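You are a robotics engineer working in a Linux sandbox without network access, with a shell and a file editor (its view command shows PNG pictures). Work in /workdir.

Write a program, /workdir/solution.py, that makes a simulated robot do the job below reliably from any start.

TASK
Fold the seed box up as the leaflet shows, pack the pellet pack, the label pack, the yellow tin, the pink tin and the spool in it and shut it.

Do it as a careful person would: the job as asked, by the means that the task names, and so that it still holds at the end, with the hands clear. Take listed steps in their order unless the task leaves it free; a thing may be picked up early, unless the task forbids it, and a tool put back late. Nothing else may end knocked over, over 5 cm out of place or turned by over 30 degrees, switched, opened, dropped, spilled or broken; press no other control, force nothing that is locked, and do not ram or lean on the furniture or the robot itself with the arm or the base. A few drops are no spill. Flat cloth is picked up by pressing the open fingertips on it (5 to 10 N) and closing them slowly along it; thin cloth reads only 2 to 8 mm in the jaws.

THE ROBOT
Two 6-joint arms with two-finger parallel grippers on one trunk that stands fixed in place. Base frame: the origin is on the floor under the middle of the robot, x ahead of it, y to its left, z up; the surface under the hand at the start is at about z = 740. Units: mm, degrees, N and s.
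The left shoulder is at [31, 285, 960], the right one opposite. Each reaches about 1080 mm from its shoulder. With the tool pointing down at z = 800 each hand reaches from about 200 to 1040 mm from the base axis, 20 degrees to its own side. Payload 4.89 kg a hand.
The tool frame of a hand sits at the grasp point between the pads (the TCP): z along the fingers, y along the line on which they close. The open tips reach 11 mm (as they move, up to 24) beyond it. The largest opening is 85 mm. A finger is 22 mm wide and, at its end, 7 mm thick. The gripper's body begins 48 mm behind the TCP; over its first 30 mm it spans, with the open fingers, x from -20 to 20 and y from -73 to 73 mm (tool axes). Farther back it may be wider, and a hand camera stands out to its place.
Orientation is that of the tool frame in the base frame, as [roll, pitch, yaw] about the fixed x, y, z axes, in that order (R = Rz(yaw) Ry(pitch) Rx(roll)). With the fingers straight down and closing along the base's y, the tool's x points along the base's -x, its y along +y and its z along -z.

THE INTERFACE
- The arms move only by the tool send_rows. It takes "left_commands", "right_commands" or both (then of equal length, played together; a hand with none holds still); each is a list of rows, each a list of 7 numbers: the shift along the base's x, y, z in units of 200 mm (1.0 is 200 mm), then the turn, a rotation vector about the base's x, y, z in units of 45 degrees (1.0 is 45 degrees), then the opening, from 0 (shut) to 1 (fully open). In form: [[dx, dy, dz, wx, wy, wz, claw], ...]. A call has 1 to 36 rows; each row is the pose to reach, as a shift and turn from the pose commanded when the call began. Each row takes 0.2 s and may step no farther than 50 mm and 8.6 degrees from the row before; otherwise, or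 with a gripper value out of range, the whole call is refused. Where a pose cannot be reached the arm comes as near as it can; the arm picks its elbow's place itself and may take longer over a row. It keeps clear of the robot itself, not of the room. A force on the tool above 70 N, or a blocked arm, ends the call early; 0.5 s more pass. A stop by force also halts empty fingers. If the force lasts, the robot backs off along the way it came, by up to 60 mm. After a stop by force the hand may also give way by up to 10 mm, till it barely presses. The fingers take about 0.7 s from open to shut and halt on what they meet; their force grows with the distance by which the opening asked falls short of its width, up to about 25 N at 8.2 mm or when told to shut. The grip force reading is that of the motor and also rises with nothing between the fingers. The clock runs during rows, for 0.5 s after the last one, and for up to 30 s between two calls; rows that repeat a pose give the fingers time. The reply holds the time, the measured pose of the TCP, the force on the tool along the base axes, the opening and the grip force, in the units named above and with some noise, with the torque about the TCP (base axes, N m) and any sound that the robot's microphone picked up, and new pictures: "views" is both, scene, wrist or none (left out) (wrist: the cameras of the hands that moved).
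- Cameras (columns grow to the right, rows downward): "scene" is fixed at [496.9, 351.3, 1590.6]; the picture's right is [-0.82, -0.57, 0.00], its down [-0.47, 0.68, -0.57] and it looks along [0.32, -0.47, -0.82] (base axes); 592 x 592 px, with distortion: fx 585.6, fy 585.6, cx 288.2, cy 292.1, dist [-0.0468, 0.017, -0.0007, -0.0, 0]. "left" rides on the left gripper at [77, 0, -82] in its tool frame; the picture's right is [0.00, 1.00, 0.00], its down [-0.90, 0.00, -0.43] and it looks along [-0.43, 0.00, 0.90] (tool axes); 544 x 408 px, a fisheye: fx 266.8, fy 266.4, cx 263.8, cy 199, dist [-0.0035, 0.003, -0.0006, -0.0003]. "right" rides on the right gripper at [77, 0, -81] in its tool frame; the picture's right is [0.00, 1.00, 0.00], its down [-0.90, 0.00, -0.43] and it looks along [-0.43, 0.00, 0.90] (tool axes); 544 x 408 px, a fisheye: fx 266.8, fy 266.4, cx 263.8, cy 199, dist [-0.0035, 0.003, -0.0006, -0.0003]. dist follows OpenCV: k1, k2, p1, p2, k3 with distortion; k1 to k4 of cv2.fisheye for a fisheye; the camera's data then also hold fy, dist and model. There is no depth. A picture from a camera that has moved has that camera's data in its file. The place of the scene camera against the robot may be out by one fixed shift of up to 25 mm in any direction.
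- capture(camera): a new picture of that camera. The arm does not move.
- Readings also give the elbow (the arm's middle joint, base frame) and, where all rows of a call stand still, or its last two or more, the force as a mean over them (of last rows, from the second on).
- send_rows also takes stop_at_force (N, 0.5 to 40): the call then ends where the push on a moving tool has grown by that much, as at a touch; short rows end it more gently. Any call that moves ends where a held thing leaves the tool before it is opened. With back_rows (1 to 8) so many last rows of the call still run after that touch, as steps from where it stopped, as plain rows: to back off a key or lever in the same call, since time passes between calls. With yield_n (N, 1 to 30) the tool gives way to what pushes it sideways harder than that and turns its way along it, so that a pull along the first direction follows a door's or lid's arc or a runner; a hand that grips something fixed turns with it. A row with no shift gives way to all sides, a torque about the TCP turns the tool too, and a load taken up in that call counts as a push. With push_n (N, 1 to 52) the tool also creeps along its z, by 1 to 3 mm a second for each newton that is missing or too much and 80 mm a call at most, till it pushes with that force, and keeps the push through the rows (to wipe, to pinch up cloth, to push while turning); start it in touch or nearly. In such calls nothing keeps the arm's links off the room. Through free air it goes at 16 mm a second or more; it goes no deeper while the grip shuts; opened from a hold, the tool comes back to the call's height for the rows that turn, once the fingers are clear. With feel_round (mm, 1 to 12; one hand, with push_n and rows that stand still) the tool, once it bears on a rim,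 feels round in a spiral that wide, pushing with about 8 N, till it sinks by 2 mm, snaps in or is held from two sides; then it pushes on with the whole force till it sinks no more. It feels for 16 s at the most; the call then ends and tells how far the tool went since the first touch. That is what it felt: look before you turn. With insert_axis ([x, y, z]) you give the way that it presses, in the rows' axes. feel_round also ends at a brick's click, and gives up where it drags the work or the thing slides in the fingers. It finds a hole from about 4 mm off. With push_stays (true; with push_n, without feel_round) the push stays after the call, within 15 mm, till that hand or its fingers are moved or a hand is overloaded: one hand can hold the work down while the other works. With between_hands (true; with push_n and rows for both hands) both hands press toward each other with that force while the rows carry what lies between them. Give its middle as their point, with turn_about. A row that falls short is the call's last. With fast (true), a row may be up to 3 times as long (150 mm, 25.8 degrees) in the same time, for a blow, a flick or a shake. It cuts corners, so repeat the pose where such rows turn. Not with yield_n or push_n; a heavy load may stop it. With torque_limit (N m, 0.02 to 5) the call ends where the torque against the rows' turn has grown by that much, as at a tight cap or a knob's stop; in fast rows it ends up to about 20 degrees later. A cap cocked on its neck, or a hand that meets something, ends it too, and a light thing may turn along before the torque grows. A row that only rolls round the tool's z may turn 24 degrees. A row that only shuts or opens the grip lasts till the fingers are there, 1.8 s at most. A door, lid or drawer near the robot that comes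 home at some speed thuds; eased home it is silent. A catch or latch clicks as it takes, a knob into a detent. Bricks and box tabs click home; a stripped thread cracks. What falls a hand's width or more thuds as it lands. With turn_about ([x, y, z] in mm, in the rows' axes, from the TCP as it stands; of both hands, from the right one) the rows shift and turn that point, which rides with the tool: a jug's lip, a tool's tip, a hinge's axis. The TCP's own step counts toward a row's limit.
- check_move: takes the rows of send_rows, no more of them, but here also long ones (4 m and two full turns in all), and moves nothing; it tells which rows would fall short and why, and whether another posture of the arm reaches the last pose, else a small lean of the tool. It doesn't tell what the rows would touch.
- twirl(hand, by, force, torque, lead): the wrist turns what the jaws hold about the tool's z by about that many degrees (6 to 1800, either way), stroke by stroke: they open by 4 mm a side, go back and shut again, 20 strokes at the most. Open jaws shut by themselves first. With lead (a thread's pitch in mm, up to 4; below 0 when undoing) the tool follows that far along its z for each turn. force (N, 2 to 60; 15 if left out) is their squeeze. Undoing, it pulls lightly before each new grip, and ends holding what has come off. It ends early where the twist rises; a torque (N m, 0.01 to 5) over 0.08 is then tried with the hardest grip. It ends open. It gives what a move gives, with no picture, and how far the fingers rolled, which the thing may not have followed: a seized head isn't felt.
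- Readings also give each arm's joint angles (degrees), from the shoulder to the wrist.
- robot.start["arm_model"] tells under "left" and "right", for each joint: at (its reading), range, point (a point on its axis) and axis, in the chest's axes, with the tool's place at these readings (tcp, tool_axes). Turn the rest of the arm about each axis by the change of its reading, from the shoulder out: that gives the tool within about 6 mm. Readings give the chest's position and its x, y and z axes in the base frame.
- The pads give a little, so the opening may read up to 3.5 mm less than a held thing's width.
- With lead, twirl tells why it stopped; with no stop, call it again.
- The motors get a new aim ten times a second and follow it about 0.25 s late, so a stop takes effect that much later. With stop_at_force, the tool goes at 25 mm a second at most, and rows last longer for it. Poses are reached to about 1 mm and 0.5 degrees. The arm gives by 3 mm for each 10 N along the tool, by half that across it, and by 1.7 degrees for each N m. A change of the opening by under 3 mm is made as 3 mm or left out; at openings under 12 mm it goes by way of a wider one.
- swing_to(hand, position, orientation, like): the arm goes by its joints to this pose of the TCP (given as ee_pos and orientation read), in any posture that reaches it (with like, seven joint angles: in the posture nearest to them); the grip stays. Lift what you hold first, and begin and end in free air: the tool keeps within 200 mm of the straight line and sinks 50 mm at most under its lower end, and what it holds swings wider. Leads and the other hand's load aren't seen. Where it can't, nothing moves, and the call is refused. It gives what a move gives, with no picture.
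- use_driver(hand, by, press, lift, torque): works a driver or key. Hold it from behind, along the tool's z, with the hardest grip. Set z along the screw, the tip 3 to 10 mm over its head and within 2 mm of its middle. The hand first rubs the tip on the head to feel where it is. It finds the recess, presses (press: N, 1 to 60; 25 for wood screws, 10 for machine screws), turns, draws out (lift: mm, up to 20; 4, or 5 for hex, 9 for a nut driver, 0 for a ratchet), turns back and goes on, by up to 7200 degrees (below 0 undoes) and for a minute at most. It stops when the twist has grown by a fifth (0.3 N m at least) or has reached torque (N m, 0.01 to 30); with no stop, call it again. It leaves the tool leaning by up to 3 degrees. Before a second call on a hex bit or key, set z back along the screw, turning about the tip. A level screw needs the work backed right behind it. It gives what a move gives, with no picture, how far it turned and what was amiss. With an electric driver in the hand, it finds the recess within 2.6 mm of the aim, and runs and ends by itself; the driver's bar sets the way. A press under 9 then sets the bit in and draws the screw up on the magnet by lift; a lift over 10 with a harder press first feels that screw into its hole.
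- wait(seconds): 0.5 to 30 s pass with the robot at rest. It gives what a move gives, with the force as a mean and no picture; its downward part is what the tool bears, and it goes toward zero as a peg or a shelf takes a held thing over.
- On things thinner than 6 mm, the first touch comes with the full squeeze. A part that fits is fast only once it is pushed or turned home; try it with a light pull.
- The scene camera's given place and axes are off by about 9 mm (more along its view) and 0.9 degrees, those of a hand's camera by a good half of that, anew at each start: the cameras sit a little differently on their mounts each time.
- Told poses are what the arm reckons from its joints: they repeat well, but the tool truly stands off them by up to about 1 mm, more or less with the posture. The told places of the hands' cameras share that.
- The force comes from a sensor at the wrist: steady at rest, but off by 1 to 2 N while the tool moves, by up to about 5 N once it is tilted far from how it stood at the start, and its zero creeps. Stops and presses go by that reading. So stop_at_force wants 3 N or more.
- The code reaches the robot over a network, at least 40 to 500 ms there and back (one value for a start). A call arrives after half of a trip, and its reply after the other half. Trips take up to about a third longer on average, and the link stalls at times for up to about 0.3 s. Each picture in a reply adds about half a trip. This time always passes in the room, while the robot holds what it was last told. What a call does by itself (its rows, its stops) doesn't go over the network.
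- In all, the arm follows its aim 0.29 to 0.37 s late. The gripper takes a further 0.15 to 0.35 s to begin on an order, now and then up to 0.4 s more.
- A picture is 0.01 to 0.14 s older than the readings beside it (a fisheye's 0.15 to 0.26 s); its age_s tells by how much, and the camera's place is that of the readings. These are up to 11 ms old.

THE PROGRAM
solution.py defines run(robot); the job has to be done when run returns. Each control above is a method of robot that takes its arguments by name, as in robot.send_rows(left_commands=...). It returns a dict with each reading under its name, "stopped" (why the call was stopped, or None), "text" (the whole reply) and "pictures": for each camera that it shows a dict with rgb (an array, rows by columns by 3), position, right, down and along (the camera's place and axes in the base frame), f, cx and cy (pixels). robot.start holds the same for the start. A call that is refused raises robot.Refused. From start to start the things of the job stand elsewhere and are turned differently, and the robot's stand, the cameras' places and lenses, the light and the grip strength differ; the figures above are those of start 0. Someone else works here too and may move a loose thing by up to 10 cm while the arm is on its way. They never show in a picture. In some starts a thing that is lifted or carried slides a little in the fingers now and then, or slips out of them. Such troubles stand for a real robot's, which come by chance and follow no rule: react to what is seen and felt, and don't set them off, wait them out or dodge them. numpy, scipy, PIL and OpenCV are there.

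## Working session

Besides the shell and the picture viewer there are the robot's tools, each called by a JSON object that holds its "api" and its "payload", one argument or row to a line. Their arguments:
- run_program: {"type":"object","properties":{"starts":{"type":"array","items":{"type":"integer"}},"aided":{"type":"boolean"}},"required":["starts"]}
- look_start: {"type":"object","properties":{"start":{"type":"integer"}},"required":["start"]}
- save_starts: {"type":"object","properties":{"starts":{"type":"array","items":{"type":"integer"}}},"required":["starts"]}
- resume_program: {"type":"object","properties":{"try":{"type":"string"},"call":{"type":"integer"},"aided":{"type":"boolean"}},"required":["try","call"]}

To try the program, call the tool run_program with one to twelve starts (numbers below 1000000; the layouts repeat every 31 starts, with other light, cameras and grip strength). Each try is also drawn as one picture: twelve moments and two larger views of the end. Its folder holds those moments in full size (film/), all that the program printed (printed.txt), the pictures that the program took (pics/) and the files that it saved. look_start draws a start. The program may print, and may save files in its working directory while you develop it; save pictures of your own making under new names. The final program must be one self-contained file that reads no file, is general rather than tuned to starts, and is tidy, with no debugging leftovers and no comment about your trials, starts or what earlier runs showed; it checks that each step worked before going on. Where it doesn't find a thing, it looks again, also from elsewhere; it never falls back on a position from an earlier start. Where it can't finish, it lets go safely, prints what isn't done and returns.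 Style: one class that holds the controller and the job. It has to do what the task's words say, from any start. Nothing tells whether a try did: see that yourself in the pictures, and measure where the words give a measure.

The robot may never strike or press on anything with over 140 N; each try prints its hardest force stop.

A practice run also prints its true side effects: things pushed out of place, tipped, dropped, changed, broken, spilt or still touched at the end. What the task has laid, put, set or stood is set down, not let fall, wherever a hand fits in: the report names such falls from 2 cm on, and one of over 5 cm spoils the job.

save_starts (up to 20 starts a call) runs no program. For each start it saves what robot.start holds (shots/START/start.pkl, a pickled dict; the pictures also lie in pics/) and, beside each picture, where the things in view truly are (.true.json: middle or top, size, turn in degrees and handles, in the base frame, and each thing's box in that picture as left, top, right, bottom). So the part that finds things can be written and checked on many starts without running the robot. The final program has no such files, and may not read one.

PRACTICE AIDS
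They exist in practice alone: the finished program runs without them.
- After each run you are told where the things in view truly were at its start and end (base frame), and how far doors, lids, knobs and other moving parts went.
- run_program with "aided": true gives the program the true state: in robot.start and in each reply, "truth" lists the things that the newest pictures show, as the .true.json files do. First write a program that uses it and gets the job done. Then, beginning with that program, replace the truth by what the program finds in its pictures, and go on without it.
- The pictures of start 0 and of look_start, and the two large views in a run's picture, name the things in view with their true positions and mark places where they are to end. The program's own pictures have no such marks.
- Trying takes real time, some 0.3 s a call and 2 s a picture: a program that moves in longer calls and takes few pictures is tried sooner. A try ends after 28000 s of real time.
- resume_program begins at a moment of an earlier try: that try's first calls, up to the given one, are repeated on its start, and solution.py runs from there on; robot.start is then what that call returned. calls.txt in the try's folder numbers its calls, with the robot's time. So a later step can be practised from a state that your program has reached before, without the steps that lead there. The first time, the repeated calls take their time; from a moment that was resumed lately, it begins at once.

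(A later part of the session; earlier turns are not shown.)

{"api": "run_program", "payload": {
  "starts": [56,59,35,45],
  "aided": true
}}

```text
start 56: the program ran to its end; ended at 865 s after 328 calls; force stops 0; side effects: none; picture: runs/046_start56/film.png
truly, at the start (base frame, mm): seed box middle [827.0, -211.0, 741.0], turned -164.0 degrees; pellet pack middle [936.0, 61.0, 752.0], turned -113.0 degrees; seed box inside top [827.0, -213.0, 743.0], turned -164.0 degrees; label pack middle [820.0, 123.0, 750.0], turned -28.0 degrees; yellow tin middle [653.0, -71.0, 751.0], turned 9.0 degrees; pink tin middle [707.0, 38.0, 751.0], turned -99.0 degrees; spool middle [637.0, 145.0, 753.0], turned -4.0 degrees; seed box right front ear middle [674.0, -137.0, 741.0], turned to -0.0 degrees (shut 90.0, open 0.0); seed box right side middle [704.0, -245.0, 741.0], turned to 0.0 degrees (shut 90.0, open 0.0); seed box right back ear middle [734.0, -353.0, 741.0], turned to 0.0 degrees (shut 90.0, open 0.0); seed box front wall middle [797.0, -103.0, 741.0], turned to -0.0 degrees (shut 90.0, open 0.0); seed box wall top middle [789.0, -75.0, 741.0], turned to -0.0 degrees (shut 90.0, open 0.0); seed box inner wall middle [781.0, -48.0, 741.0], turned to -0.0 degrees (shut 90.0, open 0.0)
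truly, at the end (base frame, mm): seed box middle [660.0, -136.0, 741.0], turned -180.0 degrees; pellet pack middle [620.0, -104.0, 755.0], turned -2.0 degrees; seed box inside top [660.0, -137.0, 743.0], turned -180.0 degrees; label pack middle [704.0, -104.0, 753.0], turned 1.0 degrees; yellow tin middle [722.0, -160.0, 754.0], turned 28.0 degrees; pink tin middle [664.0, -172.0, 754.0], turned -68.0 degrees; spool middle [606.0, -166.0, 756.0], turned 22.0 degrees; seed box lid flap middle [660.0, -245.0, 943.0], turned to 89.0 degrees (shut 90.0, open 0.0); seed box wall top middle [660.0, -52.0, 793.0], turned to 88.4 degrees (shut 90.0, open 0.0); seed box lid middle [661.0, -262.0, 860.0], turned to 40.5 degrees (shut 90.0, open 0.0); seed box right lid wing middle [566.0, -243.0, 864.0], turned to 96.5 degrees (shut 90.0, open 0.0); seed box inner wall middle [660.0, -56.0, 768.0], turned to 90.8 degrees (shut 90.0, open 0.0); seed box front wall middle [660.0, -49.0, 767.0], turned to 89.4 degrees (shut 90.0, open 0.0); seed box right side middle [558.0, -136.0, 767.0], turned to 89.4 degrees (shut 90.0, open 0.0); seed box left side middle [762.0, -135.0, 767.0], turned to 89.3 degrees (shut 90.0, open 0.0); seed box right back ear middle [587.0, -219.0, 767.0], turned to 90.0 degrees (shut 90.0, open 0.0)
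truly, parts that move: seed box right front ear turns from 90 (shut) to 0 (open) degrees: -0 at the start, -49.7 to 161 on the way, 89.6 at the end; seed box right side turns from 90 (shut) to 0 (open) degrees: 0 at the start, 0 to 152.4 on the way, 89.4 at the end; seed box right back ear turns from 90 (shut) to 0 (open) degrees: 0 at the start, -49.6 to 168.3 on the way, 90 at the end; seed box front wall turns from 90 (shut) to 0 (open) degrees: -0 at the start, -0 to 90.5 on the way, 89.4 at the end; seed box wall top turns from 90 (shut) to 0 (open) degrees: -0 at the start, -0 to 98 on the way, 88.4 at the end; seed box inner wall turns from 90 (shut) to 0 (open) degrees: -0 at the start, -0 to 110 on the way, 90.8 at the end; seed box back wall turns from 90 (shut) to 0 (open) degrees: -0 at the start, -0.1 to 37.7 on the way, 37.7 at the end; seed box right lid wing turns from 90 (shut) to 0 (open) degrees: 0 at the start, 0 to 165.7 on the way, 96.5 at the end
FAILED shut the lid jams

start 59: the program ran to its end; ended at 1060 s after 374 calls; force stops 0; side effects: none; picture: runs/046_start59/film.png
truly, at the start (base frame, mm): seed box middle [783.0, -248.0, 741.0], turned -3.0 degrees; pellet pack middle [832.0, 257.0, 752.0], turned 177.0 degrees; seed box inside top [783.0, -246.0, 743.0], turned -3.0 degrees; label pack middle [917.0, 346.0, 750.0], turned -140.0 degrees; yellow tin middle [696.0, 208.0, 751.0], turned -90.0 degrees; pink tin middle [774.0, 166.0, 751.0], turned 44.0 degrees; spool middle [920.0, 150.0, 753.0], turned -22.0 degrees; seed box left back ear middle [662.0, -130.0, 741.0], turned to 0.0 degrees (shut 90.0, open 0.0); seed box left side middle [656.0, -241.0, 741.0], turned to 0.0 degrees (shut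 90.0, open 0.0); seed box left lid wing middle [678.0, -20.0, 741.0], turned to 0.0 degrees (shut 90.0, open 0.0); seed box back wall middle [789.0, -136.0, 741.0], turned to -0.0 degrees (shut 90.0, open 0.0); seed box left front ear middle [651.0, -354.0, 741.0], turned to -0.0 degrees (shut 90.0, open 0.0); seed box lid middle [794.0, -29.0, 741.0], turned to 0.0 degrees (shut 90.0, open 0.0); seed box front wall middle [777.0, -360.0, 741.0], turned to -0.0 degrees (shut 90.0, open 0.0); seed box wall top middle [776.0, -389.0, 741.0], turned to -0.0 degrees (shut 90.0, open 0.0); seed box right back ear middle [916.0, -143.0, 741.0], turned to 0.0 degrees (shut 90.0, open 0.0)
truly, at the end (base frame, mm): seed box middle [707.0, -135.0, 741.0], turned 180.0 degrees; pellet pack middle [659.0, -107.0, 755.0], turned 180.0 degrees; seed box inside top [707.0, -137.0, 743.0], turned 180.0 degrees; label pack middle [745.0, -104.0, 753.0], turned -179.0 degrees; yellow tin middle [763.0, -163.0, 754.0], turned -72.0 degrees; pink tin middle [704.0, -174.0, 754.0], turned 64.0 degrees; spool middle [646.0, -167.0, 756.0], turned -7.0 degrees; seed box lid flap middle [707.0, -189.0, 933.0], turned to 87.1 degrees (shut 90.0, open 0.0); seed box wall top middle [707.0, -52.0, 792.0], turned to 90.9 degrees (shut 90.0, open 0.0); seed box front wall middle [707.0, -48.0, 767.0], turned to 89.4 degrees (shut 90.0, open 0.0); seed box left lid wing middle [802.0, -212.0, 857.0], turned to 96.2 degrees (shut 90.0, open 0.0); seed box lid middle [707.0, -232.0, 859.0], turned to 55.4 degrees (shut 90.0, open 0.0); seed box left side middle [809.0, -135.0, 767.0], turned to 89.5 degrees (shut 90.0, open 0.0); seed box right lid wing middle [612.0, -212.0, 857.0], turned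 to 97.1 degrees (shut 90.0, open 0.0); seed box right side middle [605.0, -135.0, 767.0], turned to 89.8 degrees (shut 90.0, open 0.0); seed box left back ear middle [780.0, -219.0, 767.0], turned to 88.4 degrees (shut 90.0, open 0.0)
truly, parts that move: seed box left back ear turns from 90 (shut) to 0 (open) degrees: 0 at the start, -37.4 to 167.6 on the way, 88.4 at the end; seed box left side turns from 90 (shut) to 0 (open) degrees: 0 at the start, 0 to 149.3 on the way, 89.5 at the end; seed box left lid wing turns from 90 (shut) to 0 (open) degrees: 0 at the start, 0 to 165.7 on the way, 96.2 at the end; seed box back wall turns from 90 (shut) to 0 (open) degrees: -0 at the start, -0.1 to 90.5 on the way, 50.5 at the end; seed box left front ear turns from 90 (shut) to 0 (open) degrees: -0 at the start, -37.5 to 162 on the way, 89.6 at the end; seed box lid turns from 90 (shut) to 0 (open) degrees: 0 at the start, -0.5 to 91.9 on the way, 55.4 at the end; seed box front wall turns from 90 (shut) to 0 (open) degrees: -0 at the start, -0.2 to 90.6 on the way, 89.4 at the end; seed box wall top turns from 90 (shut) to 0 (open) degrees: -0 at the start, -0 to 98.1 on the way, 90.9 at the end
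FAILED push_from_edge the box is not as it should be

start 35: the program ran to its end; ended at 916 s after 347 calls; force stops 0; side effects: none; picture: runs/046_start35/film.png
truly, at the start (base frame, mm): seed box middle [744.0, -280.0, 741.0], turned -176.0 degrees; pellet pack middle [668.0, -15.0, 752.0], turned -64.0 degrees; seed box inside top [744.0, -281.0, 743.0], turned -176.0 degrees; label pack middle [980.0, 30.0, 750.0], turned 39.0 degrees; yellow tin middle [883.0, -47.0, 751.0], turned 22.0 degrees; pink tin middle [762.0, 42.0, 751.0], turned -124.0 degrees; spool middle [741.0, 206.0, 753.0], turned -145.0 degrees; seed box right back ear middle [626.0, -400.0, 741.0], turned to 0.0 degrees (shut 90.0, open 0.0); seed box back wall middle [752.0, -392.0, 741.0], turned to -0.0 degrees (shut 90.0, open 0.0); seed box right lid wing middle [644.0, -510.0, 741.0], turned to 0.0 degrees (shut 90.0, open 0.0); seed box lid middle [760.0, -498.0, 741.0], turned to 0.0 degrees (shut 90.0, open 0.0); seed box right side middle [617.0, -289.0, 741.0], turned to 0.0 degrees (shut 90.0, open 0.0); seed box lid flap middle [768.0, -600.0, 741.0], turned to 0.0 degrees (shut 90.0, open 0.0); seed box left back ear middle [879.0, -382.0, 741.0], turned to 0.0 degrees (shut 90.0, open 0.0); seed box left lid wing middle [877.0, -493.0, 741.0], turned to 0.0 degrees (shut 90.0, open 0.0); seed box left side middle [871.0, -270.0, 741.0], turned to 0.0 degrees (shut 90.0, open 0.0)
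truly, at the end (base frame, mm): seed box middle [705.0, -135.0, 741.0], turned -179.0 degrees; pellet pack middle [657.0, -103.0, 755.0], turned -1.0 degrees; seed box inside top [705.0, -136.0, 743.0], turned -179.0 degrees; label pack middle [742.0, -103.0, 753.0], turned 1.0 degrees; yellow tin middle [760.0, -161.0, 754.0], turned 53.0 degrees; pink tin middle [701.0, -171.0, 754.0], turned -132.0 degrees; spool middle [644.0, -164.0, 756.0], turned -127.0 degrees; seed box lid flap middle [705.0, -189.0, 933.0], turned to 87.4 degrees (shut 90.0, open 0.0); seed box wall top middle [704.0, -51.0, 793.0], turned to 89.1 degrees (shut 90.0, open 0.0); seed box front wall middle [704.0, -48.0, 767.0], turned to 89.4 degrees (shut 90.0, open 0.0); seed box inner wall middle [704.0, -55.0, 768.0], turned to 90.1 degrees (shut 90.0, open 0.0); seed box left lid wing middle [800.0, -211.0, 857.0], turned to 96.4 degrees (shut 90.0, open 0.0); seed box lid middle [705.0, -232.0, 859.0], turned to 55.3 degrees (shut 90.0, open 0.0); seed box left side middle [806.0, -134.0, 767.0], turned to 89.5 degrees (shut 90.0, open 0.0); seed box right side middle [603.0, -136.0, 767.0], turned to 89.5 degrees (shut 90.0, open 0.0); seed box right lid wing middle [610.0, -213.0, 857.0], turned to 94.7 degrees (shut 90.0, open 0.0)
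truly, parts that move: seed box right back ear turns from 90 (shut) to 0 (open) degrees: 0 at the start, -42.7 to 168.2 on the way, 88.7 at the end; seed box back wall turns from 90 (shut) to 0 (open) degrees: -0 at the start, -0.2 to 90.5 on the way, 50.4 at the end; seed box right lid wing turns from 90 (shut) to 0 (open) degrees: 0 at the start, 0 to 163.7 on the way, 94.7 at the end; seed box lid turns from 90 (shut) to 0 (open) degrees: 0 at the start, -0.5 to 91.9 on the way, 55.3 at the end; seed box right side turns from 90 (shut) to 0 (open) degrees: 0 at the start, 0 to 150.5 on the way, 89.5 at the end; seed box lid flap turns from 90 (shut) to 0 (open) degrees: 0 at the start, 0 to 150.5 on the way, 87.4 at the end; seed box left back ear turns from 90 (shut) to 0 (open) degrees: 0 at the start, -48.4 to 167.1 on the way, 88.4 at the end; seed box left lid wing turns from 90 (shut) to 0 (open) degrees: 0 at the start, 0 to 166.4 on the way, 96.4 at the end

start 45: the program ran to its end; ended at 303 s after 121 calls; force stops 0; side effects: none; picture: runs/046_start45/film.png
truly, at the start (base frame, mm): seed box middle [790.0, -265.0, 741.0], turned 159.0 degrees; pellet pack middle [708.0, 14.0, 752.0], turned 87.0 degrees; seed box inside top [790.0, -266.0, 743.0], turned 159.0 degrees; label pack middle [923.0, 95.0, 750.0], turned -101.0 degrees; yellow tin middle [828.0, 139.0, 751.0], turned -97.0 degrees; pink tin middle [816.0, 54.0, 751.0], turned -13.0 degrees; spool middle [856.0, 275.0, 753.0], turned 21.0 degrees; seed box right back ear middle [632.0, -325.0, 741.0], turned to 0.0 degrees (shut 90.0, open 0.0); seed box right side middle [671.0, -220.0, 741.0], turned to 0.0 degrees (shut 90.0, open 0.0); seed box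 right lid wing middle [603.0, -432.0, 741.0], turned to 0.0 degrees (shut 90.0, open 0.0); seed box right front ear middle [711.0, -115.0, 741.0], turned to -0.0 degrees (shut 90.0, open 0.0); seed box back wall middle [751.0, -370.0, 741.0], turned to -0.0 degrees (shut 90.0, open 0.0); seed box lid middle [714.0, -470.0, 741.0], turned to 0.0 degrees (shut 90.0, open 0.0); seed box front wall middle [830.0, -159.0, 741.0], turned to -0.0 degrees (shut 90.0, open 0.0); seed box wall top middle [840.0, -132.0, 741.0], turned to -0.0 degrees (shut 90.0, open 0.0); seed box inner wall middle [850.0, -106.0, 741.0], turned to -0.0 degrees (shut 90.0, open 0.0)
truly, at the end (base frame, mm): seed box middle [667.0, -230.0, 742.0], turned 180.0 degrees; pellet pack middle [664.0, 93.0, 752.0], turned 87.0 degrees; seed box inside top [667.0, -232.0, 743.0], turned 180.0 degrees; label pack middle [923.0, 95.0, 750.0], turned -101.0 degrees; yellow tin middle [828.0, 139.0, 751.0], turned -97.0 degrees; pink tin middle [816.0, 54.0, 751.0], turned -13.0 degrees; seed box right side middle [564.0, -230.0, 767.0], turned to 87.1 degrees (shut 90.0, open 0.0); seed box back wall middle [666.0, -342.0, 741.0], turned to -0.0 degrees (shut 90.0, open 0.0); seed box right front ear middle [554.0, -119.0, 766.0], turned to -21.2 degrees (shut 90.0, open 0.0); seed box front wall middle [667.0, -118.0, 742.0], turned to 0.0 degrees (shut 90.0, open 0.0); seed box lid middle [666.0, -449.0, 741.0], turned to 0.0 degrees (shut 90.0, open 0.0); seed box right back ear middle [553.0, -340.0, 766.0], turned to -21.2 degrees (shut 90.0, open 0.0); seed box wall top middle [667.0, -89.0, 742.0], turned to -0.0 degrees (shut 90.0, open 0.0); seed box left back ear middle [793.0, -342.0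, 744.0], turned to 0.0 degrees (shut 90.0, open 0.0); seed box left lid wing middle [783.0, -453.0, 742.0], turned to 0.0 degrees (shut 90.0, open 0.0); seed box inner wall middle [667.0, -61.0, 742.0], turned to 0.0 degrees (shut 90.0, open 0.0)
truly, parts that move: seed box right back ear turns from 90 (shut) to 0 (open) degrees: 0 at the start, -46.7 to 0 on the way, -21.2 at the end; seed box right side turns from 90 (shut) to 0 (open) degrees: 0 at the start, 0 to 151.6 on the way, 87.1 at the end; seed box right lid wing turns from 90 (shut) to 0 (open) degrees: 0 at the start, 0 to 0 on the way, 0 at the end; seed box right front ear turns from 90 (shut) to 0 (open) degrees: -0 at the start, -46.7 to -0 on the way, -21.2 at the end; seed box back wall turns from 90 (shut) to 0 (open) degrees: -0 at the start, -0 to -0 on the way, -0 at the end; seed box lid turns from 90 (shut) to 0 (open) degrees: 0 at the start, 0 to 0 on the way, 0 at the end; seed box front wall turns from 90 (shut) to 0 (open) degrees: -0 at the start, -0 to -0 on the way, 0 at the end; seed box wall top turns from 90 (shut) to 0 (open) degrees: -0 at the start, -0.1 to -0 on the way, -0 at the end
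FAILED fold_sides a side of the box does not stay up
```

```bash
cd /workdir/w; ls log | grep "046.*txt"; F='s/LBE=9. //; s/RBE=9. //; s/(.box., //; s/si\[0.*li=95//'; for k in 28 4; do echo; sed -n '/=== shut/,$p' log/046_$k.txt | sed "$F" | cut -c1-170; done; sed -n '/=== raise_back/,/=== pack/p;/=== shut/,$p' log/046_25.txt | sed "$F" | cut -c1-200; echo; sed -n '/=== fold_sides/,$p' log/046_14.txt | sed "$F" | cut -c1-200
```

```text
046_11.txt
046_14.txt
046_27.txt
046_4.txt


=== shut after call 316 t=829.2 edge=590.8775755644087
#323 150 t=854 | L [ -0.2 -87.2  52.7] e[-1.6  0.8  9.3] F[-0.4 -0.2 17. ] g0.0 | R [ 10.4  -7.3 110.1] e[0.3 0.2 0.4] F[-1.4 -1.2  0.5] g0.0
#324 160 t=856 | L [ -0.2 -87.3  52.6] e[-1.6  0.8  9.2] F[-0.4 -0.5 17. ] g0.0 | R [ 10.2 -15.4  93.6] e[0.1 0.5 1.1] F[-1.   0.4  1. ] g0.0
#325 165 t=858 | L [ -0.2 -87.3  52.7] e[-1.6  0.8  9.3] F[-0.4 -0.3 16.9] g0.0 | R [ 10.4 -18.6  84.9] e[0.3 0.2 0.6] F[-0.2 -1.2  0.7] g0.0
#326 170 t=860 | L [ -0.3 -87.3  52.7] e[-1.6  0.8  9.3] F[-1.4 -0.3 16.2] g0.0 | R [ 10.2 -18.8  83.9] e[0.2 2.1 8.1] F[ 3.7  4.  16.4] g0.0
FAILED shut the lid jams

=== fold_sides after call 55 t=107.3 edge=589.8805164680748
#61 hold t=123 | L [ 10.3 -24.6   7.2] e[-2.2  1.3 14.7] F[-2.2  0.3 23.5] g0.0
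#63 over t=134 | R [79.5 45.3 22.7] e[2.7 0.3 5.1] F[14.8 -0.9 13.8] g0.0
#65 over t=141 | R [78.7 44.9 21.2] e[ 1.9 -0.1  3.6] F[11.4 -1.6 10.6] g0.0
#67 over t=148 | R [78.3 45.2 21. ] e[1.5 0.3 3.4] F[10.6 -1.1  9.3] g0.0
   look 71 RBE=-21 RFE=-21 RS=87 [665.0, -231.0, 741.0], 180.0, 0)
#71 fit t=158 good 727 stray 0 err [-0.   2.4 -0.4] si[0]=86 frar[0]=-20 baar[0]=-21
#71 angle t=158 side 86.2
#75 edge t=171 | R [-163.1  -25.3   -0.2] e[-3.2 -0.2  1.3] F[-9.2 -0.8  0.6] g0.0
#77 arc t=176 | L [ 10.6 -24.6   7.1] e[ 0.3  2.4 18.9] F[ 5.8  1.7 33.4] g0.0 | R [-132.1  -25.2   41.1] e[-0.1  0.2  0.4] F[ 0.1 -0.1 -0.5] g0.0
#79 over t=184 | R [-76.3  25.3  16.1] e[-0.1  0.2 -0.2] F[ 0.7 -0.5 -1.1] g0.0
#81 over t=190 | R [-76.1  25.   16.9] e[ 0.1 -0.   0.6] F[ 0.5 -0.6 -1. ] g0.0
#83 over t=197 | R [-76.   25.1  16.3] e[0.2 0.1 0. ] F[ 0.9 -0.4 -1.2] g0.0
   look 87 RBE=-21 RFE=-21 RS=87 [665.0, -230.0, 741.0], 180.0, 0)
#87 fit t=206 good 708 stray 3 err [-0.3  1.9 -0.3] si[0]=87 si[1]=2 frar[0]=-20 frar[1]=-18 baar[0]=-21 baar[1]=-4
#87 angle t=206 side 2.1
#90 edge t=216 | R [-163.6  -24.5   -0.1] e[-3.6  0.5  1.4] F[-12.   -0.7  -0.3] g0.0
#94 arc t=224 | L [  9.6 -24.3   7. ] e[ 0.7  1.6 19.3] F[ 8.5 -1.9 33.9] g0.0 | R [-131.8  -25.    41. ] e[0.7 0.1 0.2] F[ 0.  -0.2 -0.5] g0.0
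#96 over t=232 | R [-76.1  25.   16.6] e[0.3 0.  0.3] F[ 0.8 -0.8 -1.3] g0.0
#98 over t=238 | R [-76.1  24.6  16.8] e[ 0.3 -0.4  0.5] F[ 0.8 -0.8 -0.9] g0.0
#100 over t=245 | R [-75.6  25.2  16.5] e[0.7 0.2 0.2] F[ 0.7 -0.8 -1.2] g0.0
   look 104 RBE=-21 RFE=-21 RS=87 [666.0, -231.0, 741.0], 180.0, 0)
#104 fit t=254 good 733 stray 1 err [-0.2  2.4 -0.3] si[0]=87 si[1]=1 frar[0]=-20 frar[1]=-18 baar[0]=-21 baar[1]=-1
#104 angle t=254 side 0.9
#107 edge t=264 | R [-163.2  -24.6    0.3] e[-3.2  0.4  1.8] F[-11.3  -0.7   0. ] g0.0
#109 arc t=269 | L [  9.9 -24.7   7.2] e[ 0.7  1.8 19.7] F[ 8.4  0.5 33.9] g0.0 | R [-132.3  -25.3   42. ] e[-0.  -0.   0.1] F[-0.2 -0.1 -0.3] g0.0
#111 over t=277 | R [-75.7  24.8  16.4] e[ 0.4 -0.1  0.1] F[ 0.6 -0.9 -1.1] g0.0
#113 over t=284 | R [-76.   25.   16.5] e[0.1 0.1 0.2] F[ 0.9 -0.8 -1.2] g0.0
#115 over t=290 | R [-75.9  24.8  16.7] e[ 0.2 -0.1  0.4] F[ 0.5 -0.7 -1.1] g0.0
   look 119 LS=5 RBE=-21 RFE=-21 RS=87 [667.0, -231.0, 741.0], 180.0, 0)
#119 fit t=299 good 723 stray 1 err [-0.4  2.7 -0.3] si[0]=87 si[1]=6 frar[0]=-20 frar[1]=-18 baar[0]=-21 baar[1]=-1
#119 angle t=299 side 6.3
FAILED fold_sides a side of the box does not stay upsed: can't read log/046_28.txt: No such file or directory
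sed: can't read log/046_25.txt: No such file or directory
```

```bash
cd /workdir/w; F='s/LBE=9. //; s/RBE=9. //; s/(.box., //; s/si\[0.*li=9. ba/ba/'; for k in 11 27; do echo; sed -n '/=== shut/,$p' log/046_$k.txt | sed "$F" | cut -c1-170; done; sed -n '/=== raise_back/,/=== pack/p' log/046_4.txt | sed "$F" | cut -c1-200; grep -B7 "=== shut" log/046_4.txt | sed "$F" | cut -c1-200; nproc
```

```text
=== shut after call 336 t=882.1 edge=589.7871828041432
#343 150 t=907 | L [ -0.4 -87.9  52.9] e[-1.6 -0.3  9.5] F[-0.3 -0.5 16.7] g0.0 | R [ 10.4  -7.2 110.7] e[0.4 0.3 1. ] F[ 0.1 -1.1  0.4] g0.0
#344 160 t=909 | L [ -0.4 -88.   52.9] e[-1.6 -0.4  9.5] F[-0.3 -0.7 16.7] g0.0 | R [ 10.2 -15.4  93.6] e[0.3 0.6 1.1] F[0.2 0.6 1.5] g0.0
#345 165 t=911 | L [ -0.4 -88.   52.9] e[-1.6 -0.4  9.5] F[-0.2 -0.7 16.7] g0.0 | R [ 10.2 -18.8  84.8] e[ 0.3 -0.   0.5] F[-0.  -1.2  1.5] g0.0
#346 170 t=913 | L [ -0.4 -88.   52.9] e[-1.6 -0.4  9.5] F[-0.3 -0.7 16.7] g0.0 | R [ 10.  -20.9  76.7] e[0.1 0.1 0.8] F[ 0.1 -0.5  1.1] g0.0
#347 174 t=916 | L [ -0.4 -88.   52.9] e[-1.6 -0.4  9.5] F[-0.2 -0.7 16.6] g0.0 | R [ 10.1 -22.2  70.3] e[0.1 0.1 1.2] F[ 0.2 -0.5  1.2] g0.0
#351 lid down t=922 | R [  9.9 -23.7  53.7] e[-0.1 -0.1  3. ] F[ 1.5 -1.7  6.5] g0.0
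   look 356 BW=87 FW=89 LBE=89 LLW=96 lid=91 LF=88 RBE=89 RFE=90 WT=91 [662.0, -137.0, 741.0], 179.0, 0)
#356 fit t=1026 good 553 stray 0 err [ 1.1 -0.1  0.5] ba=88 li=91 wi[0]=96 wi[1]=97 fl=88
   look 358 BW=87 IW=88 lid=91 LF=88 RBE=89 RFE=90 RLW=97 RS=90 WT=91 [662.0, -137.0, 741.0], 179.0, 0)
#358 fit t=1029 good 598 stray 25 err [0.8 1.5 0.6] ba=86 li=92 wi[0]=96 wi[1]=97 fl=88
=== push_from_edge after call 358 t=1028.9 edge=589.7871828041432
   look 367 BW=50 FW=89 LBE=88 LLW=96 lid=55 LF=87 RFE=90 RLW=97 WT=91 [707.0, -135.0, 741.0], 180.0, 0)
#367 fit t=1051 good 427 stray 143 err [ -0.7 -14.5   0. ] ba=71 li=103 wi[0]=96 wi[1]=97 fl=88
#367 fit t=1051 good 375 stray 149 err [ -3.4 -14.1  -0. ] ba=71 li=101 wi[0]=96 wi[1]=97 fl=88
#367 fit t=1051 good 428 stray 154 err [  -0.5  -13.5 -180. ] ba=73 li=98 wi[0]=96 wi[1]=97 fl=88
   look 369 FW=89 IW=88 LFE=90 LLW=96 LS=90 lid=55 LF=87 RFE=90 WT=91 [707.0, -135.0, 741.0], 180.0, 0)
#369 fit t=1056 good 227 stray 186 err [  3.3  -1.1 180. ] ba=87 li=92 wi[0]=96 wi[1]=97 fl=88
#369 fit t=1056 good 227 stray 245 err [   1.1   -1.1 -180. ] ba=88 li=92 wi[0]=96 wi[1]=97 fl=88
#369 fit t=1056 good 127 stray 135 err [  17.  -124.5 -179.9] ba=86 li=92 wi[0]=96 wi[1]=97 fl=88
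FAILED push_from_edge the box is not as it should be

=== shut after call 311 t=748.0 edge=589.4362119817046
#318 150 t=772 | L [ -0.4 -86.9  53.2] e[-1.2  0.6  9.7] F[ 2.2 -1.3 19.8] g0.0 | R [ 11.   -7.3 110.8] e[1.1 0.2 1.1] F[-0.3 -0.5 -0.6] g0.0
#319 160 t=774 | L [ -0.5 -86.9  53.1] e[-1.3  0.6  9.6] F[ 2.  -1.4 19.7] g0.0 | R [ 10.5 -15.3  93.8] e[0.6 0.7 1.3] F[-0.2  0.1  1.4] g0.0
#320 165 t=776 | L [ -0.5 -86.9  53.2] e[-1.3  0.6  9.7] F[ 2.  -1.3 19.7] g0.0 | R [ 10.1 -18.7  85.2] e[0.2 0.1 0.9] F[ 1.2 -0.9  0.9] g0.0
#321 170 t=778 | L [ -0.5 -86.9  53.1] e[-1.3  0.6  9.6] F[ 2.  -1.3 19.7] g0.0 | R [ 10.4 -20.7  76.5] e[0.5 0.3 0.6] F[ 0.7 -1.5  0.9] g0.0
#322 174 t=780 | L [ -0.5 -86.9  53.1] e[-1.3  0.6  9.6] F[ 1.8 -1.3 19.6] g0.0 | R [ 10.5 -21.8  70.3] e[0.6 0.5 1.2] F[ 0.5 -0.4  1.5] g0.0
#326 lid down t=786 | R [ 10.1 -23.   54.2] e[0.2 0.6 3.4] F[ 2.5 -2.1  5.9] g0.0
   look 331 BW=87 FW=89 LBE=89 LLW=97 lid=91 LF=89 RBE=89 RFE=90 WT=89 [660.0, -138.0, 741.0], -180.0, 0)
#331 fit t=888 good 548 stray 0 err [-0.3  0.1 -0.1] ba=87 li=91 wi[0]=94 wi[1]=97 fl=88
   look 333 BW=87 IW=90 lid=91 LF=89 RBE=89 RFE=90 RLW=95 RS=90 WT=89 [660.0, -138.0, 741.0], -180.0, 0)
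#333 fit t=891 good 597 stray 59 err [-0.1  0.9 -0.1] ba=86 li=92 wi[0]=94 wi[1]=97 fl=88
=== push_from_edge after call 333 t=891.0 edge=589.4362119817046
   look 342 BW=50 FW=89 LBE=88 LLW=96 lid=55 LF=87 RFE=90 RLW=95 WT=89 [705.0, -135.0, 741.0], -179.0, 0)
#342 fit t=912 good 355 stray 146 err [ -9.2 -15.   -0.6] ba=72 li=96 wi[0]=94 wi[1]=97 fl=88
#342 fit t=912 good 346 stray 163 err [-10.8 -14.3  -0.6] ba=71 li=95 wi[0]=94 wi[1]=97 fl=88
#342 fit t=912 good 344 stray 166 err [  1.  -14.5 179.4] ba=71 li=92 wi[0]=94 wi[1]=97 fl=88
   look 344 FW=89 IW=90 LFE=90 LLW=96 LS=90 lid=55 LF=87 RFE=90 WT=89 [705.0, -135.0, 741.0], -179.0, 0)
#344 fit t=916 good 333 stray 40 err [ -1.5  -0.9 179.3] ba=88 li=92 wi[0]=94 wi[1]=97 fl=88
=== end after call 344 t=915.6
=== raise_back after call 236 t=645.2 edge=590.8775755644087
#241 hold t=657 | L [  0.6 -24.9   7.6] e[-1.6  0.8 14.1] F[ 0.6 -0.1 23.9] g0.0
   look 249 FW=89 IW=91 LLW=96 LF=89 RFE=90 RLW=97 WT=88 [662.0, -138.0, 741.0], -180.0, 0)
#249 fit t=684 good 739 stray 0 err [ 0.1  1.3 -0.1] ba=37 li=0 wi[0]=96 wi[1]=98 fl=89
=== pack after call 249 t=683.8 edge=590.8775755644087
   look 316 FW=89 IW=91 LFE=90 LLW=96 lid=-1 LF=89 RFE=90 RLW=96 WT=88 [660.0, -136.0, 741.0], -180.0, 0)
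#316 fit t=829 good 730 stray 0 err [0.9 2.2 0. ] ba=36 li=-0 wi[0]=95 wi[1]=97 fl=89
#316 tray t=829 pellet pack 0.98 [ 20.9 -29.9]
#316 tray t=829 label pack 1.00 [-11.1 -25.8]
#316 tray t=829 yellow tin 0.91 [-59.1  26.2]
#316 tray t=829 pink tin 0.90 [ 0.9 42.2]
#316 tray t=829 spool 1.08 [52.9 30.1]
=== shut after call 316 t=829.2 edge=590.8775755644087
2
```

View /workdir/runs/046_start35/film.png

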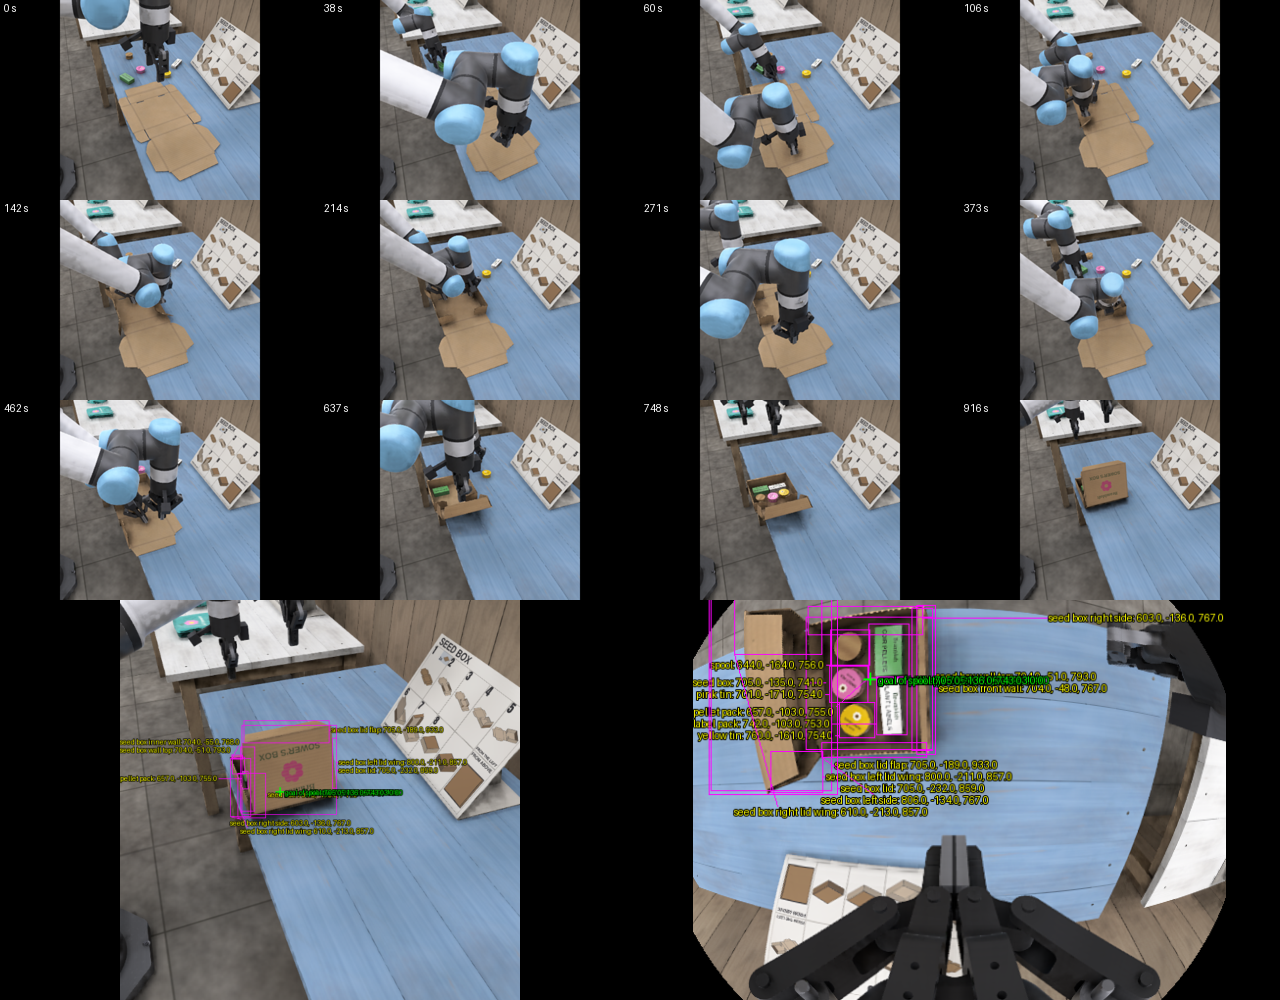

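```bash
cd /workdir/w; grep -hE " edge t| arc t" log/046_*.txt log/04[01]_*.txt | sed -E 's/L \[[^]]*\] //; s/g0.0//g; s/ +/ /g' | cut -c1-150; grep -h "calibrated" log/046*.txt; sed -n '70,80p' ../runs/046_start45/calls.txt; ls ../runs/046_start45/film
```

```text
#105 edge t=260 | R [-164.1 -24.7 0.2] e[-4.1 0.3 1.7] F[-11.2 -0.1 -0.2] 
#109 arc t=268 | e[ 0.6 2.3 19.1] F[ 8.1 1.8 33.5] | R [-136.8 -24.9 45.4] e[-3.5 0.8 5.1] F[-8.5 0.5 6.5] 
#234 edge t=630 | R [-151.2 201.7 0.5] e[-3.8 -0.3 2. ] F[-14.1 -0.6 -0. ] 
#236 arc t=635 | e[ 1.9 1.8 22.5] F[ 9.3 -1.5 34.6] | R [-127.4 201.7 39. ] e[-2.2 -0. 4.8] F[-7.8 -0.3 6. ] 
#250 edge t=676 | R [-10.3 353.3 -0.4] e[-0.3 3. 1.1] F[0.2 8. 3.2] 
#252 arc t=681 | e[-2. -1.6 22.8] F[-0.2 -8.6 33.7] | R [-10.8 331.2 37.8] e[-0.8 4.1 5.6] F[ 2.2 11.3 12.2] 
#75 edge t=171 | R [-163.1 -25.3 -0.2] e[-3.2 -0.2 1.3] F[-9.2 -0.8 0.6] 
#77 arc t=176 | e[ 0.3 2.4 18.9] F[ 5.8 1.7 33.4] | R [-132.1 -25.2 41.1] e[-0.1 0.2 0.4] F[ 0.1 -0.1 -0.5] 
#90 edge t=216 | R [-163.6 -24.5 -0.1] e[-3.6 0.5 1.4] F[-12. -0.7 -0.3] 
#94 arc t=224 | e[ 0.7 1.6 19.3] F[ 8.5 -1.9 33.9] | R [-131.8 -25. 41. ] e[0.7 0.1 0.2] F[ 0. -0.2 -0.5] 
#107 edge t=264 | R [-163.2 -24.6 0.3] e[-3.2 0.4 1.8] F[-11.3 -0.7 0. ] 
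#109 arc t=269 | e[ 0.7 1.8 19.7] F[ 8.4 0.5 33.9] | R [-132.3 -25.3 42. ] e[-0. -0. 0.1] F[-0.2 -0.1 -0.3] 
#57 edge t=127 | R [-165. -24.8 0.1] e[-5. 0.2 1.6] F[-13.3 0.4 -0.4] 
#61 arc t=134 | e[ 0.8 1.9 18.9] F[ 8.1 -0.2 34.3] | R [-137.7 -24.7 46.1] e[-3.9 0.4 5.8] F[-9.7 0.7 9.5] 
#187 edge t=472 | R [-151.5 201.5 0.2] e[-4.1 -0.5 1.7] F[-13.1 -0.8 0.8] 
#189 arc t=477 | e[ 2.3 2.2 22.3] F[ 6.2 1.1 32.3] | R [-128.8 201.5 38.8] e[-3.6 -0.2 4.6] F[-9.9 0.1 8.2] 
#203 edge t=515 | R [ -9.7 353.7 0. ] e[0.3 3.4 1.5] F[ 0.3 10.9 2.7] 
#206 arc t=521 | e[-1.2 -1.9 22.8] F[-0.5 -6.6 33.6] | R [ -9.9 331.3 38.5] e[-0.5 3.7 6. ] F[ 2.4 11.2 12.5] 
#66 edge t=156 | R [-163.5 -25. -0.1] e[-3.5 -0. 1.4] F[-11.1 -1.1 -0. ] 
#68 arc t=161 | e[ 0.1 2. 18.7] F[ 6.7 0.9 33.7] | R [-132.8 -26.1 41. ] e[-0.2 -0.7 0.1] F[-0.1 -0.2 -0.4] 
#80 edge t=200 | R [-163.5 -25. -0.1] e[-3.5 -0.1 1.4] F[-11.2 0. 0.6] 
#82 arc t=205 | e[-0.7 2. 18.8] F[ 5.9 0.8 33.7] | R [-134.3 -24.6 43.2] e[-1.5 0.4 2.1] F[-5.4 -0.1 3.2] 
#208 edge t=565 | R [-150.5 202. 0. ] e[-3.2 -0. 1.5] F[-9.2 -0.9 0.8] 
#210 arc t=570 | e[ 1.7 2.4 22.1] F[ 7.8 0.1 32.7] | R [-127.5 201.8 38.8] e[-3.5 0.2 5.2] F[-9.3 -0.7 8.4] 
#224 edge t=610 | R [ -9.9 356. 0.1] e[0.1 5.7 1.6] F[ 1.3 13.8 3. ] 
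#226 arc t=615 | e[-2.5 -1.2 22.5] F[-0.1 -6.8 33.2] | R [-10.1 333.9 38.2] e[-0.5 4.3 6.2] F[ 2.3 11.9 12.9] 
#48 edge t=122 | R [-163. -24.7 -0.4] e[-3.1 0.3 1.1] F[-9.7 -0.4 0.9] 
#52 arc t=129 | e[ 0.4 1.7 19.6] F[ 6.9 1.2 33.2] | R [-135.1 -24.8 46.1] e[-2.7 0.2 5. ] F[-8.4 -0.6 7.9] 
#50 edge t=116 | R [-164.6 -24.3 0.4] e[-4.6 0.7 1.9] F[-12.7 1.2 -0.1] 
#53 arc t=122 | e[-0. 2.3 18.5] F[ 6.2 1. 33.6] | R [-136.8 -24.3 46.5] e[-3.1 0.7 5.1] F[-8.9 0.8 7. ] 
#43 edge t=104 | R [-163.3 -24.7 -0.4] e[-3.3 0.4 1.1] F[-8.9 -0.4 0.6] 
#47 arc t=111 | e[ 0.4 1.3 19.8] F[ 7.2 1. 33.4] | R [-135.4 -24.9 45.9] e[-3. 0.5 5.2] F[-8.7 1.3 7.9] 
#51 edge t=122 | R [-164.2 -24.6 0.4] e[-4.2 0.4 1.9] F[-14.3 -1.1 -0.1] 
#54 arc t=128 | e[ 1. 1.1 18.7] F[ 8.7 -1.6 34.2] | R [-137.2 -24.7 46.3] e[-3.7 0.3 5. ] F[-9.2 0.7 7.4] 
#13 calibrated t=25 err [ 0.2 -0.2  0.2] in 0.96 [-2.3  0.3 -7.8  0.4  0.4 -0.2] [  3.4   8.1 -17.4   0.2   0.5   0.3]
#13 calibrated t=24 err [0.1 2.2 0.3] in 0.98 [-0.9 -2.5 -3.4 -0.4  0.6 -0. ] [-0.2  5.1 -2.6  0.2  0.3  0.1]
#13 calibrated t=21 err [-0.8  0.1  0.1] in 0.99 [ 3.   3.3 -1.1 -0.4 -0.2  0.8] [-0.8 -2.5 -2.8  0.2 -0.2  0.3]
#13 calibrated t=24 err [ 0.5  1.3 -0.5] in 0.95 [ 1.2  2.8  0.3 -0.6  0.1 -0.1] [-0.9 -5.7 -0.5 -0.5 -0.3  0.1]
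70 157.8 s send_rows
71 158.0 s capture
72 160.1 s send_rows
73 161.6 s send_rows
74 168.1 s send_rows
75 170.8 s send_rows
76 172.3 s send_rows
77 175.6 s send_rows
78 178.1 s send_rows
79 183.6 s send_rows
80 186.1 s send_rows
00_0s.png
01_21s.png
02_41s.png
03_60s.png
04_80s.png
05_97s.png
06_128s.png
07_158s.png
08_190s.png
09_226s.png
10_269s.png
11_303s.png
```

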